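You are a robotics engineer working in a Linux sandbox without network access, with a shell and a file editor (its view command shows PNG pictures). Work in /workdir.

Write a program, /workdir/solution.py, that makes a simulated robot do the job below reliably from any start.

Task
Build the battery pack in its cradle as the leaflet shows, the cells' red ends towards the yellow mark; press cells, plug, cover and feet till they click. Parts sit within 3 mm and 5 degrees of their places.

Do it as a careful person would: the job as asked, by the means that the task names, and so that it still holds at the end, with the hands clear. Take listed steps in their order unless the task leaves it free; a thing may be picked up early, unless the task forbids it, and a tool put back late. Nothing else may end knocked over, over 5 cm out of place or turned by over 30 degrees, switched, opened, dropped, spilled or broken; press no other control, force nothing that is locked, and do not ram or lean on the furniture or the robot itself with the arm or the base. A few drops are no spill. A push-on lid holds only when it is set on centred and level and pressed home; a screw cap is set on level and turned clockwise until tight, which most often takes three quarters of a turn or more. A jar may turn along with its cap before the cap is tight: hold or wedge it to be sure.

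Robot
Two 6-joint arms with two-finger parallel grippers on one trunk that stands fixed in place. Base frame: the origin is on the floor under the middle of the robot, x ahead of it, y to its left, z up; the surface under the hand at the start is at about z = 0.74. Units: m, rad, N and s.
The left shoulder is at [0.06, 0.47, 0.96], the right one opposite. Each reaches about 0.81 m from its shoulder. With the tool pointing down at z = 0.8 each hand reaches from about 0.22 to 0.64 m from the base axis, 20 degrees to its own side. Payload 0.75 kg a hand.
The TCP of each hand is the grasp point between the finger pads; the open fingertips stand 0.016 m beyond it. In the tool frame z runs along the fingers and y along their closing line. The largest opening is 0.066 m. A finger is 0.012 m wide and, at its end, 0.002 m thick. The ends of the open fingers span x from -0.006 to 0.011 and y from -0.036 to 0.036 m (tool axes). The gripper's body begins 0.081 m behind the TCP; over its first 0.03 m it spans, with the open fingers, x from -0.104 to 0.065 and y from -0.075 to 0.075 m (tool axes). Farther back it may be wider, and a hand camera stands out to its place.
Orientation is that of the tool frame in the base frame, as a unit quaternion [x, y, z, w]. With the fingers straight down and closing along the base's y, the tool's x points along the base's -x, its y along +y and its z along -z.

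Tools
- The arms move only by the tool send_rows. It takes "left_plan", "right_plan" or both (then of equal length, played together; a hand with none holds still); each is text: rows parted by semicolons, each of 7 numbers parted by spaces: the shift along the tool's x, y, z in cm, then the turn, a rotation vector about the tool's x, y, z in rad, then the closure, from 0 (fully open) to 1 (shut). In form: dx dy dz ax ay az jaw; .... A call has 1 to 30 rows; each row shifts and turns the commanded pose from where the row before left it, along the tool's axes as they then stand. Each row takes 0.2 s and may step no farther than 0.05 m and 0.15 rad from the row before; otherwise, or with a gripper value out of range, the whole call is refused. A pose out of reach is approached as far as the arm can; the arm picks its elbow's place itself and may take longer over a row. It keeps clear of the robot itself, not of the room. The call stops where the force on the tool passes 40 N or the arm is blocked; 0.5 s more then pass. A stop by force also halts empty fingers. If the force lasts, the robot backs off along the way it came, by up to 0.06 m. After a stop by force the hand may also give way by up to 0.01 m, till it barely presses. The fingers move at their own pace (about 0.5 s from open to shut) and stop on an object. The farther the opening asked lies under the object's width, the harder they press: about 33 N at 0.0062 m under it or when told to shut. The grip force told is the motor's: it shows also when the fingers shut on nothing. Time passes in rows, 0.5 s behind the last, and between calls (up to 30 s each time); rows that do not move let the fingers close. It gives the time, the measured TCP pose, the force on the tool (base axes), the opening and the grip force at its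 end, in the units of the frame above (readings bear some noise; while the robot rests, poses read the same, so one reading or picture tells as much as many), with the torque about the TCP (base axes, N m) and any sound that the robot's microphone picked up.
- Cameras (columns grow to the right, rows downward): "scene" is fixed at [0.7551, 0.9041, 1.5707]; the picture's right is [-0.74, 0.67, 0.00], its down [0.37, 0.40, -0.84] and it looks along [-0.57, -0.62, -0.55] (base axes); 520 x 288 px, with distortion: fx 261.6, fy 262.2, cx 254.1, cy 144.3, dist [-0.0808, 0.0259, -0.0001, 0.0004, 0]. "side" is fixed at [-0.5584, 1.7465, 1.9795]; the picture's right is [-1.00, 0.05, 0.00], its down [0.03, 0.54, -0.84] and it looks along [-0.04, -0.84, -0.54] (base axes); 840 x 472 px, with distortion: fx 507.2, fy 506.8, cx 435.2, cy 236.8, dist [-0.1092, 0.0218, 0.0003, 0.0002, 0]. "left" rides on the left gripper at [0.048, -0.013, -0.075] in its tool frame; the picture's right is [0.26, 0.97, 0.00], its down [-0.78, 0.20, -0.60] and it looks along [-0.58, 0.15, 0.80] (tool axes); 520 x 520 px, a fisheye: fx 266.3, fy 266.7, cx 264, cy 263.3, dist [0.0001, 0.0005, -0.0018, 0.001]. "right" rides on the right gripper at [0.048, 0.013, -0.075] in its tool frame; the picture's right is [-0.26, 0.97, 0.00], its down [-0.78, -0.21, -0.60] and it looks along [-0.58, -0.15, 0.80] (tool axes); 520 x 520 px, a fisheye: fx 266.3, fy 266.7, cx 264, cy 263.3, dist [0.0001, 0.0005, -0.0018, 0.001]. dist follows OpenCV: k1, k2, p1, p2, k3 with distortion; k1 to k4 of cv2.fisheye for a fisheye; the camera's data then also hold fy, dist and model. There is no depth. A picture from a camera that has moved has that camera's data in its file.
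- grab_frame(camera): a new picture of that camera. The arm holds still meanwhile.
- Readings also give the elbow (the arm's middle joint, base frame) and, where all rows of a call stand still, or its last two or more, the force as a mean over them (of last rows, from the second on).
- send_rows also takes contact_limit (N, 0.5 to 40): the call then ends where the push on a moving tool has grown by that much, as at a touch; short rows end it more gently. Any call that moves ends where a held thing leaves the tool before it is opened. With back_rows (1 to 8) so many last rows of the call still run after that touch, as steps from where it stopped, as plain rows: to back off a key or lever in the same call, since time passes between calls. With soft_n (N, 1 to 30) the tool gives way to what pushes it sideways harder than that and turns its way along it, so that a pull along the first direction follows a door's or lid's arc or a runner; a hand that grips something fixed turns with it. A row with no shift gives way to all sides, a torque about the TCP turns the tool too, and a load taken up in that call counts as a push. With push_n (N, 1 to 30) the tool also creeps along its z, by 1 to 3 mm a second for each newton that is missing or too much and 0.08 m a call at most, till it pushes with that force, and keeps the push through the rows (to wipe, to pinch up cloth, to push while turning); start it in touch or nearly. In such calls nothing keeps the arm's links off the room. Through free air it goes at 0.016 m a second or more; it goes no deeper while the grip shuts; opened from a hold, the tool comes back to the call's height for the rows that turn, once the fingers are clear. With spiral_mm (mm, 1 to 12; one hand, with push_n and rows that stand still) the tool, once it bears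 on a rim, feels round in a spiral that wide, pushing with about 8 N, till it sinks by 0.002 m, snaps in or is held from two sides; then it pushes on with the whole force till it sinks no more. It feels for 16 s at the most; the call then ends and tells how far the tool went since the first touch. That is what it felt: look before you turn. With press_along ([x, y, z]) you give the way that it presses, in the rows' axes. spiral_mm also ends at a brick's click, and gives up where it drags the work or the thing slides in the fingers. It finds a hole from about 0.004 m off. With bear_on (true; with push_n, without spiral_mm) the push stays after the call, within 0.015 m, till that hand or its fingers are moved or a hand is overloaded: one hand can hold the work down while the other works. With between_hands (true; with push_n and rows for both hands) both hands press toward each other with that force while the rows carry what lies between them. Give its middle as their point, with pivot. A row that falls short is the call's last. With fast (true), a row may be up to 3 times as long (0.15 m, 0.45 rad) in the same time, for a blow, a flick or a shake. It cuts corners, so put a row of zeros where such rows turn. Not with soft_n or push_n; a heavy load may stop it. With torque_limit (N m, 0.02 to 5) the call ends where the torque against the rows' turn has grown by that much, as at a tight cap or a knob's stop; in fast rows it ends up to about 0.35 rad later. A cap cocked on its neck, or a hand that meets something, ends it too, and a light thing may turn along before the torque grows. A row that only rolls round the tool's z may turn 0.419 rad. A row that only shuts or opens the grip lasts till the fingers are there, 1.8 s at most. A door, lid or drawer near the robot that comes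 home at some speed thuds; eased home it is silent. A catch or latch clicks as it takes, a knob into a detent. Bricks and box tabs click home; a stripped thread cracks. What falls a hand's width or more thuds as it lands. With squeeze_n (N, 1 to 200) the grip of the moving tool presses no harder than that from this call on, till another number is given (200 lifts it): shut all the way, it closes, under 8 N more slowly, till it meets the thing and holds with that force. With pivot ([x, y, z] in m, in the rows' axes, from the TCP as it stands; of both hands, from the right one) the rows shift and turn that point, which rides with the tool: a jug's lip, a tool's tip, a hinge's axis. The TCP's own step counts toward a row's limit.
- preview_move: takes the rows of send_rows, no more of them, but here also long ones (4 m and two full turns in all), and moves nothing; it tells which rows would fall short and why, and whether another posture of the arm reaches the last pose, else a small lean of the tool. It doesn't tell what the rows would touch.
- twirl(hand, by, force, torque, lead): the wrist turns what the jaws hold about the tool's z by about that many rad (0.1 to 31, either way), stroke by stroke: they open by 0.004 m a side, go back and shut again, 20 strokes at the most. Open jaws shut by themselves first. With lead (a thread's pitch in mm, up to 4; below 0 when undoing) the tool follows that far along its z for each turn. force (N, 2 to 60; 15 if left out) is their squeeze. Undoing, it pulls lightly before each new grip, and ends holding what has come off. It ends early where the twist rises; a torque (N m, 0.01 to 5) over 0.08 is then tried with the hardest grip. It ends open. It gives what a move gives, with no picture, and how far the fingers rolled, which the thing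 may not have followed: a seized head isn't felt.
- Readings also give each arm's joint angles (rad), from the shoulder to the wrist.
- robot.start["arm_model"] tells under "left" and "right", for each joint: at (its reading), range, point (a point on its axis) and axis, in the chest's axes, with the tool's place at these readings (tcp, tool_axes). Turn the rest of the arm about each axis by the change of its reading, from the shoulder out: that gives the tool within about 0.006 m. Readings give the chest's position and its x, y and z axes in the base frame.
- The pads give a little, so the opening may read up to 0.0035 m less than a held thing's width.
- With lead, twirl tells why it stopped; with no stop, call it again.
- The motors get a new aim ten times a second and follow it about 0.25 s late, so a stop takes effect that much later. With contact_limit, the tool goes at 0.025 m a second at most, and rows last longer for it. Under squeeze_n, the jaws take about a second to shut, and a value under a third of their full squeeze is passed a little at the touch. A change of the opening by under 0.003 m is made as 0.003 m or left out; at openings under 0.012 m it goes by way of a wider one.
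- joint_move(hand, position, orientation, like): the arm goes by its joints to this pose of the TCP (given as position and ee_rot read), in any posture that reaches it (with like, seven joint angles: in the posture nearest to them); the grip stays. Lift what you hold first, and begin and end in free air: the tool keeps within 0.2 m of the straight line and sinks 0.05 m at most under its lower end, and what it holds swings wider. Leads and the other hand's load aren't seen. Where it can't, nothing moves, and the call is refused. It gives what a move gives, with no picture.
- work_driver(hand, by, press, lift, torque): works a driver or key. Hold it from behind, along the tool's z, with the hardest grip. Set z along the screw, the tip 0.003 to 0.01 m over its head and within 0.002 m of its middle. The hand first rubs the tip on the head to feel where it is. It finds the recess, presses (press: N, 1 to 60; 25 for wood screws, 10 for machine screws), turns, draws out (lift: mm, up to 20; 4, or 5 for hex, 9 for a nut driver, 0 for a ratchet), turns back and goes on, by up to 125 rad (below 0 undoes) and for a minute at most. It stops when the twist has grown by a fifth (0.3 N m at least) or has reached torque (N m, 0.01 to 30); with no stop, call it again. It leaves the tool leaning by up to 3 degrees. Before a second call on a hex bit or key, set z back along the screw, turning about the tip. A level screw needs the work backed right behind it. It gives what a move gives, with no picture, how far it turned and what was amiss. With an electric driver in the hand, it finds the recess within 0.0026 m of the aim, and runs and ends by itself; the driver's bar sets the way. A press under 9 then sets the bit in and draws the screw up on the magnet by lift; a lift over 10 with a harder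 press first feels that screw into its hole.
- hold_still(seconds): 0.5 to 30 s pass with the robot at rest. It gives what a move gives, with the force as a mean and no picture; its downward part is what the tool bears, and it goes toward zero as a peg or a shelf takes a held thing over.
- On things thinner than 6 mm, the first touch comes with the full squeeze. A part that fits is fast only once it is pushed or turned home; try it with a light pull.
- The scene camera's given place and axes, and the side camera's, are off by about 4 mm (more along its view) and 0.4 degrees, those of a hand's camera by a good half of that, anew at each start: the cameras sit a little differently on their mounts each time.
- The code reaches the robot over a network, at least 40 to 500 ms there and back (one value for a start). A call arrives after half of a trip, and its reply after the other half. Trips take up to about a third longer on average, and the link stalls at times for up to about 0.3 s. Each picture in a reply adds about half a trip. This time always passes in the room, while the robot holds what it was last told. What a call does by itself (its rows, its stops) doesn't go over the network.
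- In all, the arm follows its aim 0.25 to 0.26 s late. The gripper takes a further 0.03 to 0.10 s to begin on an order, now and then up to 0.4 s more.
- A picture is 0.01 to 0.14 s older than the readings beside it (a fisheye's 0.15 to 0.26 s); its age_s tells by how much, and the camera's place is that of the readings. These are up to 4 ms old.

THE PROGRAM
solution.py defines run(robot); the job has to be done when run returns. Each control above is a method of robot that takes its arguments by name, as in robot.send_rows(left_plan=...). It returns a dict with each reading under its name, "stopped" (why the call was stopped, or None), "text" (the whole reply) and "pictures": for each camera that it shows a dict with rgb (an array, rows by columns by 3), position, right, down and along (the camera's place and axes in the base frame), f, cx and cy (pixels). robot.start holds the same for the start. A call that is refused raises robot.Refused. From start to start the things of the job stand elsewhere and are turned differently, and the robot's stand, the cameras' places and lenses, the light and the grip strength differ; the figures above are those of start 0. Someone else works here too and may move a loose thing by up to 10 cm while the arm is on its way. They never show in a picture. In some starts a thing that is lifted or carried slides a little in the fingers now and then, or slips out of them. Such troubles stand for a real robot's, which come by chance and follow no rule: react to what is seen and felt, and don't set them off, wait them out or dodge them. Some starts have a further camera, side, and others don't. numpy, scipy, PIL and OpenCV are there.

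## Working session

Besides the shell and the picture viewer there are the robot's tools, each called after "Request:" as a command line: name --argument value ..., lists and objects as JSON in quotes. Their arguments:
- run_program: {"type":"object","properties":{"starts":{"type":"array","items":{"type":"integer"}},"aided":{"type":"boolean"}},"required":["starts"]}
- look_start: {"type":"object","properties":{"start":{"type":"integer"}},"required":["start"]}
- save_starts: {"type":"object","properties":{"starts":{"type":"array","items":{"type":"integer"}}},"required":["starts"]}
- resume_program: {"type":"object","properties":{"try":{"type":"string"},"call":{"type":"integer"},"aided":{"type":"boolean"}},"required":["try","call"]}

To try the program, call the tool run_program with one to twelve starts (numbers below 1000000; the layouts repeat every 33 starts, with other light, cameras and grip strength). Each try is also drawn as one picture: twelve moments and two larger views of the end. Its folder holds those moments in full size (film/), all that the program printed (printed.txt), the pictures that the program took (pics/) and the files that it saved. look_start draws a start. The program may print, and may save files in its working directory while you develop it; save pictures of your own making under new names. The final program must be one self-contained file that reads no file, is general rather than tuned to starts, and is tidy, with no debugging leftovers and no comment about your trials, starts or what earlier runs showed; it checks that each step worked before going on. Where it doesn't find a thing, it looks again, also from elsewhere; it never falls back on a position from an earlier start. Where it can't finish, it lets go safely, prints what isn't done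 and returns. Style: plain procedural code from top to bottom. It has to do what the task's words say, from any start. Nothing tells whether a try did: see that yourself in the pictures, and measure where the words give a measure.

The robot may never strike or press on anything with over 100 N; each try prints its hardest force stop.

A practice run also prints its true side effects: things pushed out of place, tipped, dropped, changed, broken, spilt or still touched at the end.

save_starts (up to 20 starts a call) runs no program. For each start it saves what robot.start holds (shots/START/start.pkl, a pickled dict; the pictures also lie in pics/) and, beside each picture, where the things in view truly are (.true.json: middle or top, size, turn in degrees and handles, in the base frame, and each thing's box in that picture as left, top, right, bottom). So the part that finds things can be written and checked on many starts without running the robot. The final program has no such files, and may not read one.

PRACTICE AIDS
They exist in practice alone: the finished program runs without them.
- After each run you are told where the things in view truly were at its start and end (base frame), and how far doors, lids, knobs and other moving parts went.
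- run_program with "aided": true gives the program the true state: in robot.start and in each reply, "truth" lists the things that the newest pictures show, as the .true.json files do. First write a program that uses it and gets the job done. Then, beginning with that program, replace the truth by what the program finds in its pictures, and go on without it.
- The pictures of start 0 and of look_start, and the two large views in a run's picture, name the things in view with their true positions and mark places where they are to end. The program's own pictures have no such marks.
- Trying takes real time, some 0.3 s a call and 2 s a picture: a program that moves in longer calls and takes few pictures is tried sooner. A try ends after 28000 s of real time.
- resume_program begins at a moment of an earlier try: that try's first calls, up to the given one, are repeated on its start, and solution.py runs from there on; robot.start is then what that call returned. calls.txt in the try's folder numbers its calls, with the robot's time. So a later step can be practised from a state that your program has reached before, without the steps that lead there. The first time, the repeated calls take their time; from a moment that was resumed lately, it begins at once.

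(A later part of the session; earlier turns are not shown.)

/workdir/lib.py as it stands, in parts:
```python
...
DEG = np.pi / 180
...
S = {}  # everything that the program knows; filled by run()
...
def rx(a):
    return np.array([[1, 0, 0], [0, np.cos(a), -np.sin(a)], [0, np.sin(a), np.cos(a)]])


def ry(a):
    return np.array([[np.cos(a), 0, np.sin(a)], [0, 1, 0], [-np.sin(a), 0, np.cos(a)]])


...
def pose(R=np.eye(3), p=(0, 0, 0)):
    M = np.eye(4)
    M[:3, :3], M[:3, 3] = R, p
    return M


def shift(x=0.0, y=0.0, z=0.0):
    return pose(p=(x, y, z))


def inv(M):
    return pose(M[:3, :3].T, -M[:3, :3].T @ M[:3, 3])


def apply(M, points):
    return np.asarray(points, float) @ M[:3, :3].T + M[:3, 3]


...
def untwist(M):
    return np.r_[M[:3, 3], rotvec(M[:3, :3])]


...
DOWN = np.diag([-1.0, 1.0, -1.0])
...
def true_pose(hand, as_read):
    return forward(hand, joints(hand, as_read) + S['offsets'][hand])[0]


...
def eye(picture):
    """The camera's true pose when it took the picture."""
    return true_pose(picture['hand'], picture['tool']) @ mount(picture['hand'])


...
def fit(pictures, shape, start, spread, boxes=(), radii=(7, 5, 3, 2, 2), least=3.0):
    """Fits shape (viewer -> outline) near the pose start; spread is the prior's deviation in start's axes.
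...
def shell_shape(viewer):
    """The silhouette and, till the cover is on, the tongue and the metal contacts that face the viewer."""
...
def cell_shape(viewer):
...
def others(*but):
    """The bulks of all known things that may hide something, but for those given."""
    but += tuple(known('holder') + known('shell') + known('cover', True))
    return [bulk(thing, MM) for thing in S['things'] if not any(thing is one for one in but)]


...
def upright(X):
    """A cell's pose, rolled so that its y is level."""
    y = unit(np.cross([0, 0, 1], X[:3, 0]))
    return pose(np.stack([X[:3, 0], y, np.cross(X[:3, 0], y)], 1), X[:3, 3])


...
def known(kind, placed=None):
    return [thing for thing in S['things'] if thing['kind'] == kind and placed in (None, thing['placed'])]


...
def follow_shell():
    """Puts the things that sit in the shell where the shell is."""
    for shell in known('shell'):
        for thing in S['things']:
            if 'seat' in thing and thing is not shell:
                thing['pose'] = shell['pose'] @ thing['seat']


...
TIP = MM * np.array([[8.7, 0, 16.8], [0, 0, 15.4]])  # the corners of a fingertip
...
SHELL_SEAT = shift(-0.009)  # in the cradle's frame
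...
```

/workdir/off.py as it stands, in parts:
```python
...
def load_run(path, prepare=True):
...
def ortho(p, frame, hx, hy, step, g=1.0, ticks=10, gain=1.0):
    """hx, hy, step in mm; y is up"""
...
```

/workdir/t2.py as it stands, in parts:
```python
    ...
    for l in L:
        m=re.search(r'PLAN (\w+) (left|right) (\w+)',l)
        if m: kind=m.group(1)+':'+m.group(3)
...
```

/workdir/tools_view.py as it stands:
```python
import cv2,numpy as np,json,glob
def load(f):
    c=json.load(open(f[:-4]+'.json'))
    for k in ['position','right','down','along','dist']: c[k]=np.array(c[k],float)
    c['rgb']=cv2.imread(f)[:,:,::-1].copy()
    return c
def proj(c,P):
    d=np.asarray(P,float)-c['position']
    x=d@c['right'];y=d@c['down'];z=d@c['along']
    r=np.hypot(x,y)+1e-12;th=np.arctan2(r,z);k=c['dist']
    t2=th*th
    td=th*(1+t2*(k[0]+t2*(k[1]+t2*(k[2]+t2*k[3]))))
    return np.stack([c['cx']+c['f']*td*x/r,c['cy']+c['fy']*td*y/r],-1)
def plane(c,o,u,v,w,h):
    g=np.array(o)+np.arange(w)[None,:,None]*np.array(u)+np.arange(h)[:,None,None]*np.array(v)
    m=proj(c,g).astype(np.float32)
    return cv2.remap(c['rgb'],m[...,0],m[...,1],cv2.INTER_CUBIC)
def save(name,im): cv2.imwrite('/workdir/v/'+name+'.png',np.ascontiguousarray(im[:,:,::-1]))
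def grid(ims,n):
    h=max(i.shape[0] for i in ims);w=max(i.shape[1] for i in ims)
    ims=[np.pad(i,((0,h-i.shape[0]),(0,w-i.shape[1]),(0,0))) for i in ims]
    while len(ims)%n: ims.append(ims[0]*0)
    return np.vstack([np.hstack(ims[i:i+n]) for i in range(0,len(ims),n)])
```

View /workdir/v/a.png

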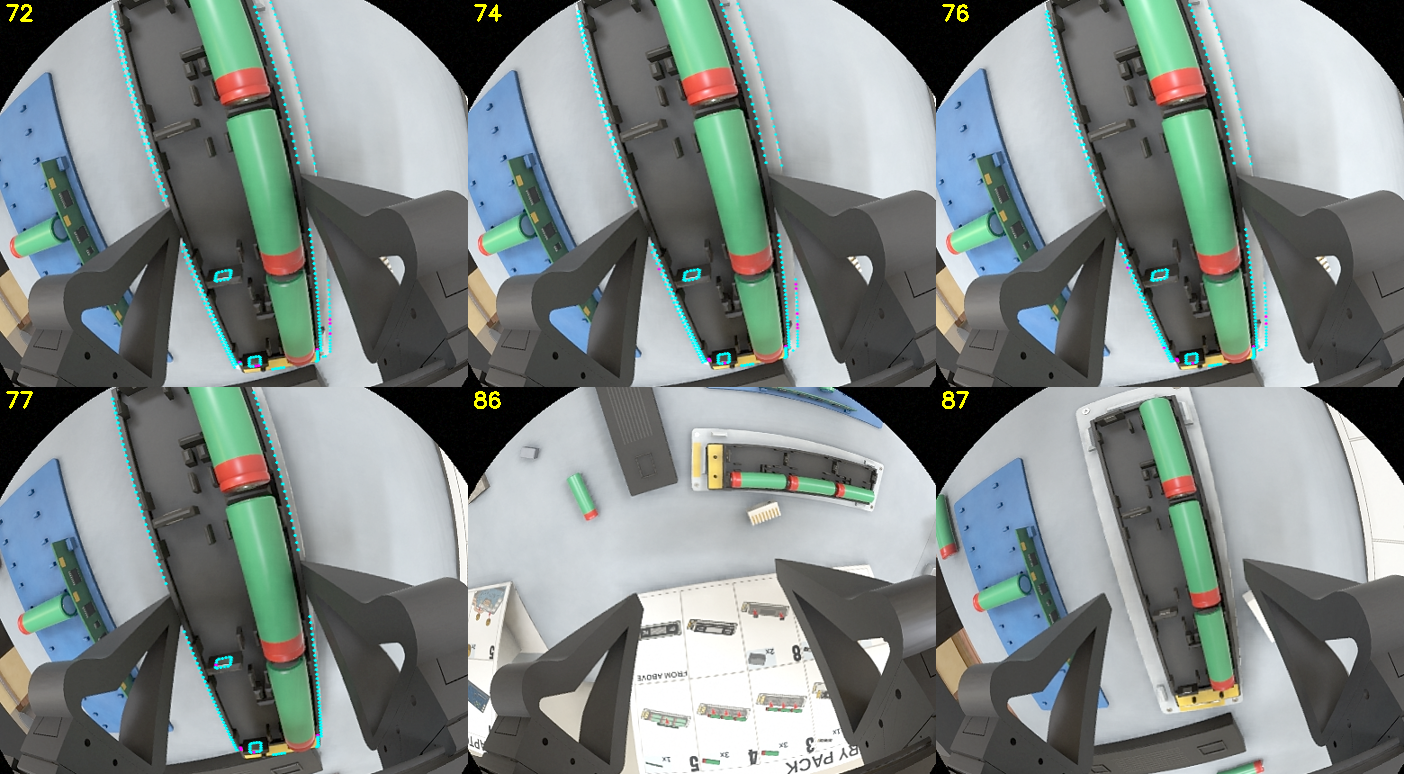

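```bash
cd /workdir && cat > t5.py <<'E'
from off import *
import sys
d=load_run('runs/035_start153'); P=d['pics'] if isinstance(d,dict) else d
six=lambda M:(untwist(M)*[1000,1000,1000,57.3,57.3,57.3]).round(1)
C=S['cradle']@SHELL_SEAT
for i in (66,67,68,70,72,89):
    p=P[i]; S['things']=p['things']; sh=known('shell')[0]; T=true_pose(p['hand'],p['tool'])
    X=T@sh['grip'] if i not in (66,67) else sh['pose']
    print(i,'tool',six(inv(C)@T@pose(DOWN))[:],'shell',six(inv(C)@X))
    if i==68: continue
    out=[]
    for roll in (-9,-6,-3,0,3,6,9):
        Y=X@pose(rx(roll*DEG)); sh['pose']=Y; follow_shell()
        r=fit([p],shell_shape,Y,[0.002,0.002,0.002,0.3*DEG,2*DEG,2*DEG],others(),(6,4,3,2,2))
        cs=[fit([p],cell_shape,upright(r['pose']@t['seat']),[1e-4]*3+[1e-5]*3,(),(3,2)) for t in known('cell',True)]
        out.append((roll,r['count'],sum(c['count'] for c in cs)))
    print('   ',out)
E
sed -n 1,25p off.py | cut -c1-200; ./py t5.py; grep -m12 "push\|TAKE" runs/035_start153/notes.txt | sed -n 1,12p | cut -c1-90
```

```text
from lib import *
import lib, pickle, glob
from tools_view import save, grid
np.set_printoptions(linewidth=200, suppress=True, precision=2)
def load_run(path, prepare=True):
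    d = pickle.load(open(path + '/log.pkl', 'rb'))
    S.clear(); S.update(d['S'])
    files = [f for f in sorted(glob.glob(path + '/pics/*.png'), key=lambda f: int(f.split('/')[-1].split('_')[0])) if ('left' in f or 'right' in f) and '/000_' not in f]
    for p, f in zip(d['pics'], files[-len(d['pics']):]):
        if 'rgb' not in p: p['rgb'] = cv2.imread(f)[..., ::-1].copy()
    for p in d['pics'] if prepare else ():
        p['smooth'] = cv2.GaussianBlur(p['rgb'].astype(np.float32), (0, 0), 0.7)
        p['free'] = free_view(p)
    return d
def gam(im, g=0.5):
    return (255 * (np.clip(im, 0, 255) / 255.0) ** g).astype(np.uint8)
def ortho(p, frame, hx, hy, step, g=1.0, ticks=10, gain=1.0):
    """hx, hy, step in mm; y is up"""
    x, y = np.meshgrid(np.arange(-hx, hx + 1e-9, step), np.arange(hy, -hy - 1e-9, -step))
    at = pixels(p, apply(inv(eye(p)) @ frame, np.dstack([x, y, 0 * x]) * MM)).astype(np.float32)
    im = gam(cv2.remap(p['rgb'], at, None, cv2.INTER_CUBIC) * gain, g)
    if ticks:
        for t in np.arange(-(hx // ticks) * ticks, hx + 1e-9, ticks):
            u = int(round((t + hx) / step)); cv2.line(im, (u, 0), (u, 14 if t == 0 else 6), (255, 0, 0), 1); cv2.line(im, (u, im.shape[0] - 7), (u, im.shape[0]), (255, 0, 0), 1)
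        for t in np.arange(-(hy // ticks) * ticks, hy + 1e-9, ticks):
66 tool [11.9  2.2 74.2  0.2 10.8  1.1] shell [ 0.6  1.9  3.2  0.6 -0.7  0.8]
    [(-9, 183, 23), (-6, 190, 41), (-3, 218, 134), (0, 233, 229), (3, 209, 214), (6, 189, 36), (9, 176, 15)]
67 tool [ 8.8  3.  51.3  0.7 11.6  0.6] shell [ 0.9  0.8  3.   0.6 -0.9  0.7]
    [(-9, 174, 13), (-6, 181, 25), (-3, 203, 94), (0, 216, 207), (3, 195, 199), (6, 176, 18), (9, 180, 11)]
68 tool [10.5  0.9 41.8  0.  10.3  1.1] shell [ 3.3  0.8 25.6  0.1 -1.4  1.1]
70 tool [10.6 -0.3 27.9  0.5 12.   0.6] shell [ 2.  -0.4 13.2  0.3  0.1  0.2]
    [(-9, 134, 8), (-6, 135, 6), (-3, 156, 50), (0, 161, 136), (3, 149, 114), (6, 136, 9), (9, 129, 9)]
72 tool [ 7.7 -0.8 27.1  0.  11.8  0.1] shell [-0.7 -1.  12.5 -0.2  0.   0.2]
    [(-9, 130, 6), (-6, 135, 6), (-3, 152, 61), (0, 161, 139), (3, 151, 115), (6, 137, 11), (9, 133, 9)]
89 tool [11.6  1.9 43.4 -0.2 10.6  1.9] shell [ 4.4  1.6 27.2  0.  -1.4  1.9]
    [(-9, 134, 10), (-6, 139, 7), (-3, 158, 74), (0, 165, 167), (3, 148, 49), (6, 140, 11), (9, 133, 11)]
[118|14] TAKE True [ 3.6 -0.1 -4.2 -5.1 -0.2 -2.9]
[161|19] TAKE True [-4.1  0.  -4.   4.4  0.1 -1.6]
[208|24] TAKE True [-3.3 -0.  -6.   5.2 -0.2 -3.8]
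[249|29] TAKE True [-25.2   0.2   6.2 -33.4   0.2   3.1]
[274|31]   push 3 [ 0.4  0.  -0.3] 8.9
[276|31]   push 8 [ 0.7  0.4 -0.3] 16.8
[334|42] TAKE True [-3.6  0.2 -5.5  5.2  0.2 -5. ]
[353|44]   push 3 [-0.4 -0.2  6.2] 7.3
[355|44]   push 8 [-0.4 -0.8  1.9] 9.8
[383|48] TAKE True [ -1.7   0.1  -4.1 -10.4   0.1  -3.5]
[401|50]   push 3 [0.4 0.1 6.4] 6.3
[402|50]   push 8 [ 0.  -0.6  2. ] 9.2
```

```bash
cd /workdir && cat > t6.py <<'E'
from off import *
d=load_run('runs/035_start153',False); P=d['pics']
C=S['cradle']
ims=[]
for i in (57,66,87,len(P)-1,len(P)-3):
    ims.append(ortho(P[i],C@shift(z=0.006),145,48,0.25,0.7))
save(np.vstack(ims[:3]),'v/a.png') if False else cv2.imwrite('v/a.png',np.vstack(ims[:3])[...,::-1])
E
./py t6.py; ls runs/035_start153/film | tail -4
```

```text
08_1474s.png
09_1813s.png
10_2132s.png
11_2531s.png
```

View /workdir/v/a.png

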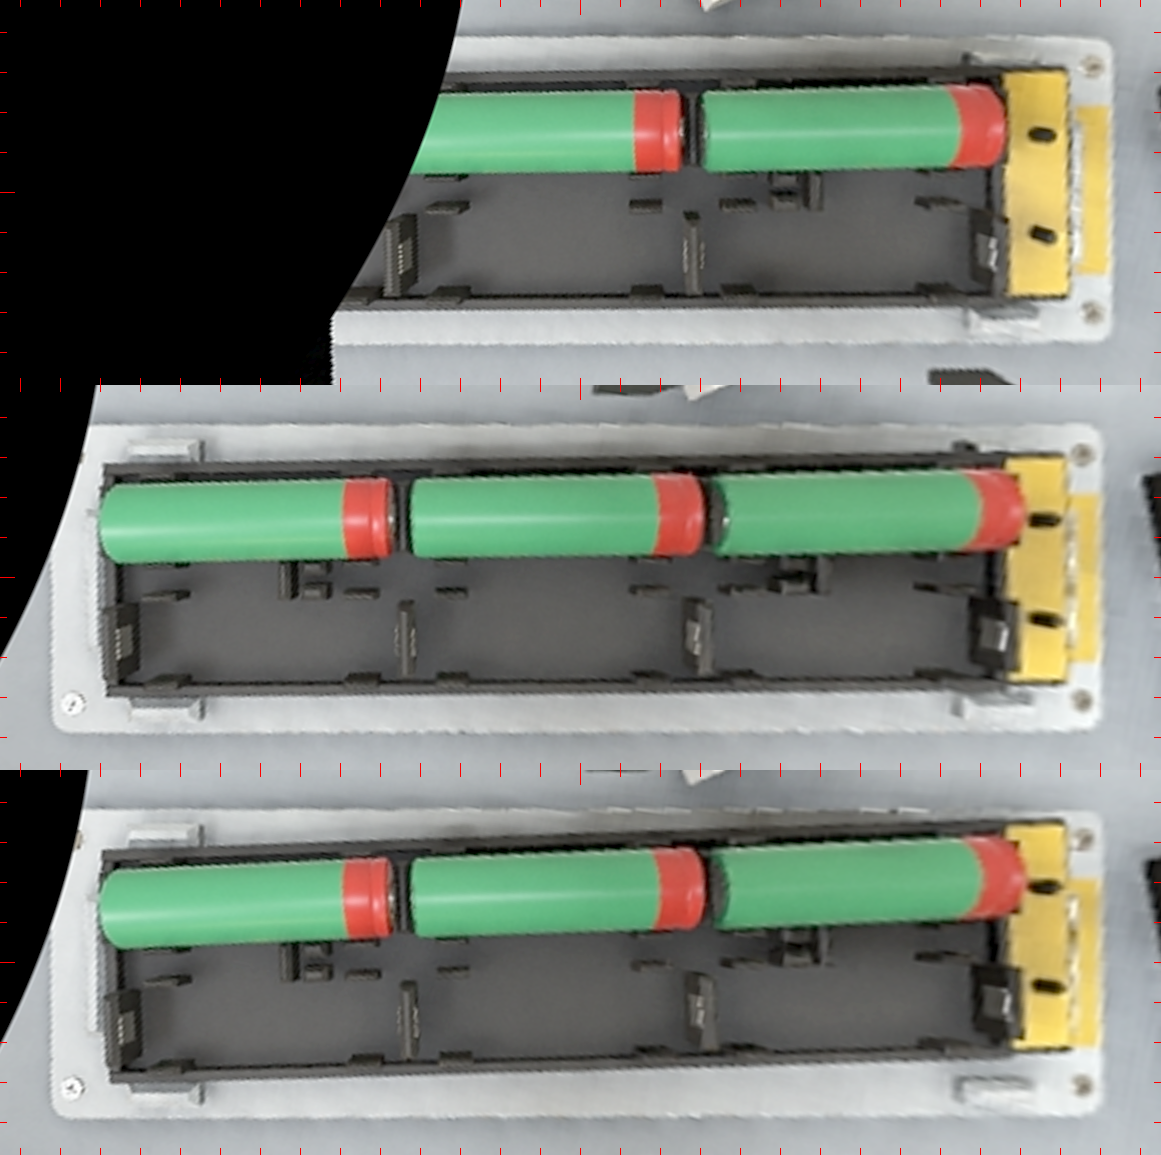

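```bash
cd /workdir && cat > t7.py <<'E'
from off import *
import re
rows=[]
for run in sorted(glob.glob('runs/03[0-5]_*')):
    try: d=pickle.load(open(run+'/log.pkl','rb'))
    except Exception: continue
    S.update(d['S']); kind=None; last=None; seen=0
    for l in open(run+'/notes.txt'):
        m=re.search(r'PLAN (\w+) (left|right)',l)
        if m: kind,hand=m.groups(); seen=0
        if kind=='shell' and 'push 8' in l: last=l
        if kind=='shell' and 'LOWER' in l and last and not seen:
            seen=1; pic=int(l.split('|')[1].split(']')[0]); p=d['pics'][pic]
            sh=[t for t in p['things'] if t['kind']=='shell'][0]
            tip=apply(inv(sh['grip']),TIP)*1000
            z=float(last.split('[')[2].split(']')[0].split()[2])
            rows.append((round(tip[:,2].min(),1),z,hand[0],int(tip[:,0].mean()),run[5:].replace('start','')))
for r in sorted(rows)[:26]: print(*r,end=' | ')
print(len(rows))
E
./py t7.py; grep -m3 "PLAN shell" runs/035_start153/notes.txt | cut -c1-110; grep -B1 -A1 "stall\| jaw" runs/035_start159/notes.txt runs/035_start165/notes.txt -h | awk '/ jaw/{if($3-$4>1)print}'; python3 - <<'E'
import re,glob
rows=[]
for f in glob.glob('/workdir/runs/035_*/notes.txt'):
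    kind=None
    for l in open(f):
        m=re.search(r'PLAN (\w+) (left|right) (\w+)',l)
        if m: kind=m.group(1)+m.group(3)[:4]; first=True
        if 'TAKE True' in l: t=[float(x) for x in l.split('[')[2].strip(']\n ').split()]
        if kind=='cellseat' and ' jaw ' in l and first:
            first=False; a,b=map(float,l.split()[-2:]); rows.append((round(min(t[2],t[5]),1),a,round(a-b,1)))
print(sorted(rows)[:45])
E
```

```text
-1.4 4.7 r 0 035_153 | -1.0 5.4 r 2 035_153 | -0.8 4.8 r 1 035_153 | -0.5 4.0 r 1 035_153 | -0.4 3.3 r 0 035_153 | -0.4 4.2 r 1 035_153 | -0.1 3.3 r 2 035_153 | -0.1 3.7 r 0 035_153 | 0.5 3.3 r 1 035_153 | 0.5 3.8 r 1 035_153 | 0.6 0.1 l -31 030_103 | 0.9 -1.0 l -14 035_159 | 1.0 0.8 l -60 035_154 | 1.1 0.0 l 0 034_127 | 1.2 0.3 l 13 030_108 | 1.3 -0.1 l 0 030_109 | 1.4 -0.5 l -75 035_166 | 1.4 0.0 l 0 034_128 | 1.5 0.7 l -58 034_124 | 1.6 0.6 r -1 030_99 | 1.6 0.8 r 2 032_106 | 1.7 -0.1 l -15 030_101 | 1.7 0.1 l -75 030_100 | 1.9 -0.5 l -16 034_126 | 1.9 0.1 l -29 034_146 | 2.0 -0.8 l 2 034_144 | 54
[225|26] PLAN shell left seat0 cost 2.8 lean 29 29 from [447.  157.9 739.6] to [495.4 -44.5 745.2]
[489|65] PLAN shell right seat0 cost 0.3 lean 11 11 from [497.2 -45.1 748.4] to [495.4 -44.5 745.2]
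[697|86] PLAN shell right seat0 cost 0.3 lean 11 11 from [499.  -45.4 748.6] to [495.4 -44.5 745.2]
[251|31]  jaw 80.0 66.0
[424|62]  jaw 30.0 27.7
[697|98]  jaw 80.0 66.0
[813|106]  jaw 80.0 66.0
[232|29]  jaw 80.0 65.9
[338|50]  jaw 80.0 65.7
[409|63]  jaw 80.0 65.9
[508|82]  jaw 40.0 38.2
[837|139]  jaw 80.0 65.9
[(-5.9, 40.0, 4.0), (-5.5, 40.0, 0.0), (-5.1, 40.0, 0.0), (-5.0, 22.0, -0.1), (-4.9, 40.0, 0.0), (-4.8, 40.0, 0.0), (-4.7, 22.0, 0.2), (-4.7, 40.0, 0.0), (-4.7, 40.0, 0.1), (-4.6, 34.0, 0.0), (-4.6, 40.0, 0.1), (-4.5, 22.0, -0.1), (-4.4, 22.0, 0.0), (-4.4, 26.0, 0.0), (-4.3, 22.0, 0.1), (-4.3, 23.0, -0.5), (-4.3, 24.0, 0.0), (-4.2, 22.0, 0.0), (-4.2, 40.0, 0.0), (-4.1, 22.0, -0.1), (-4.1, 22.0, 0.1), (-4.1, 24.0, 0.2), (-4.1, 28.0, 0.3), (-4.1, 32.0, 0.1), (-4.1, 36.0, 0.0), (-4.0, 22.0, -0.1), (-4.0, 28.0, -0.1), (-3.9, 22.0, 0.0), (-3.9, 40.0, 0.1), (-3.9, 40.0, 0.2), (-3.8, 24.0, -0.1), (-3.8, 26.0, 0.0), (-3.8, 40.0, 0.0), (-3.8, 40.0, 1.8), (-3.7, 30.0, 0.0), (-3.7, 40.0, 0.1), (-3.6, 40.0, -0.1), (-3.6, 40.0, 0.1), (-3.4, 22.0, 0.1), (-3.4, 24.0, 0.2), (-3.4, 40.0, 0.0), (-3.3, 22.0, 0.1), (-3.3, 24.0, 0.2), (-3.2, 22.0, 0.2), (-3.2, 32.0, 0.1)]
```

```bash
cd /workdir && cat > t5.py <<'E'
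from off import *
d=load_run('runs/035_start153'); P=d['pics']
six=lambda M:(untwist(M)*[1000,1000,1000,57.3,57.3,57.3]).round(1)
C=S['cradle']@SHELL_SEAT
def both(X):
    return lambda v: np.vstack([shell_shape(v)]+[ (lambda o,T:np.c_[apply(T,o[:,:3]),o[:,3:6]@T[:3,:3].T,o[:,6:9]@T[:3,:3].T,o[:,9:]])(cell_shape(apply(inv(t['seat']),v)),t['seat']) for t in known('cell',True)])
for name,idx in (('before',[51]),('rest',list(range(58,68))),('66',[66]),('67',[67]),('70',[70]),('72',[72]),('76',[76]),('rest2',list(range(79,89)))):
    p=P[idx[-1]]; S['things']=p['things']; sh=known('shell')[0]; T=true_pose(p['hand'],p['tool'])
    X=T@sh['grip'] if idx[-1] in (70,72,76) else sh['pose']
    for lab,shape,bx in (('shell',shell_shape,others()),('+cells',both(X),())):
        rs=[fit([P[i] for i in idx],shape,X@pose(ry(a*DEG)),[0.003,0.003,0.003,3*DEG,4*DEG,2*DEG],bx,(6,4,3,2,2,2,2)) for a in (-2,0,2)]
        r=max(rs,key=lambda r:r['count'])
        print(name,lab,six(inv(C)@r['pose']),r['count'],round(r['share'],2),'sd',(np.sqrt(np.diag(np.linalg.inv(r['info']+np.eye(6))))*[1000,1000,1000,57,57,57]).round(1))
E
./py t5.py
```

```text
before shell [-0.2 -0.6  0.4  0.  -0.1 -0. ] 117 0.94 sd [0.2 0.1 0.3 0.7 0.4 0.1]
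before +cells [ 0.1 -0.6  0.4  1.2  0.6 -0.1] 254 0.86 sd [0.1 0.1 0.2 0.4 0.2 0.1]
rest shell [ 0.4  1.4  3.9 -0.4 -0.7  0.9] 1145 0.77 sd [0.1 0.  0.1 0.4 0.1 0. ]
rest +cells [ 0.5  1.3  4.1  1.5 -0.5  1. ] 2787 0.77 sd [0.1 0.  0.1 0.2 0.1 0. ]
66 shell [ 0.9  0.8  2.9  0.4 -0.9  0.7] 234 0.98 sd [0.2 0.1 0.2 0.6 0.1 0. ]
66 +cells [ 0.9  0.8  3.1  1.1 -0.8  0.7] 476 0.88 sd [0.1 0.1 0.1 0.3 0.1 0. ]
67 shell [ 1.1  0.9  2.9  0.3 -1.   0.7] 226 0.97 sd [0.2 0.1 0.2 0.5 0.1 0. ]
67 +cells [ 0.8  0.9  3.4  1.4 -0.7  0.8] 433 0.82 sd [0.1 0.  0.2 0.3 0.1 0. ]
70 shell [ 2.  -0.3 13.1  0.3  0.1  0.2] 161 0.97 sd [0.2 0.  0.2 0.6 0.1 0. ]
70 +cells [ 2.2 -0.3 13.5  1.5  0.2  0.1] 329 0.78 sd [0.1 0.  0.1 0.2 0.1 0. ]
72 shell [-0.7 -1.  12.5 -0.2  0.1  0.2] 160 0.98 sd [0.2 0.  0.2 0.6 0.1 0. ]
72 +cells [-0.6 -1.  12.9  1.   0.2  0.2] 326 0.77 sd [0.1 0.  0.1 0.2 0.1 0. ]
76 shell [ 2.3 -1.5 13.8  0.1  0.   0.3] 160 0.98 sd [0.2 0.  0.2 0.7 0.1 0. ]
76 +cells [ 2.3 -1.4 14.1  0.9  0.1  0.3] 330 0.78 sd [0.1 0.  0.1 0.2 0.1 0. ]
rest2 shell [ 0.8  2.9  4.1 -0.1 -0.8  1.9] 1195 0.81 sd [0.1 0.  0.1 0.3 0.1 0. ]
rest2 +cells [ 0.8  3.   4.2  1.1 -0.6  2. ] 2815 0.78 sd [0.1 0.  0.1 0.2 0.1 0. ]
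```

```bash
cd /workdir && wc -l src/*
```

```text
  324 src/a_base.py
  281 src/b_see.py
  149 src/c_shapes.py
  174 src/d_calib.py
  338 src/e_find.py
  268 src/f_plan.py
  427 src/g_act.py
  103 src/z_run.py
 2064 total
```

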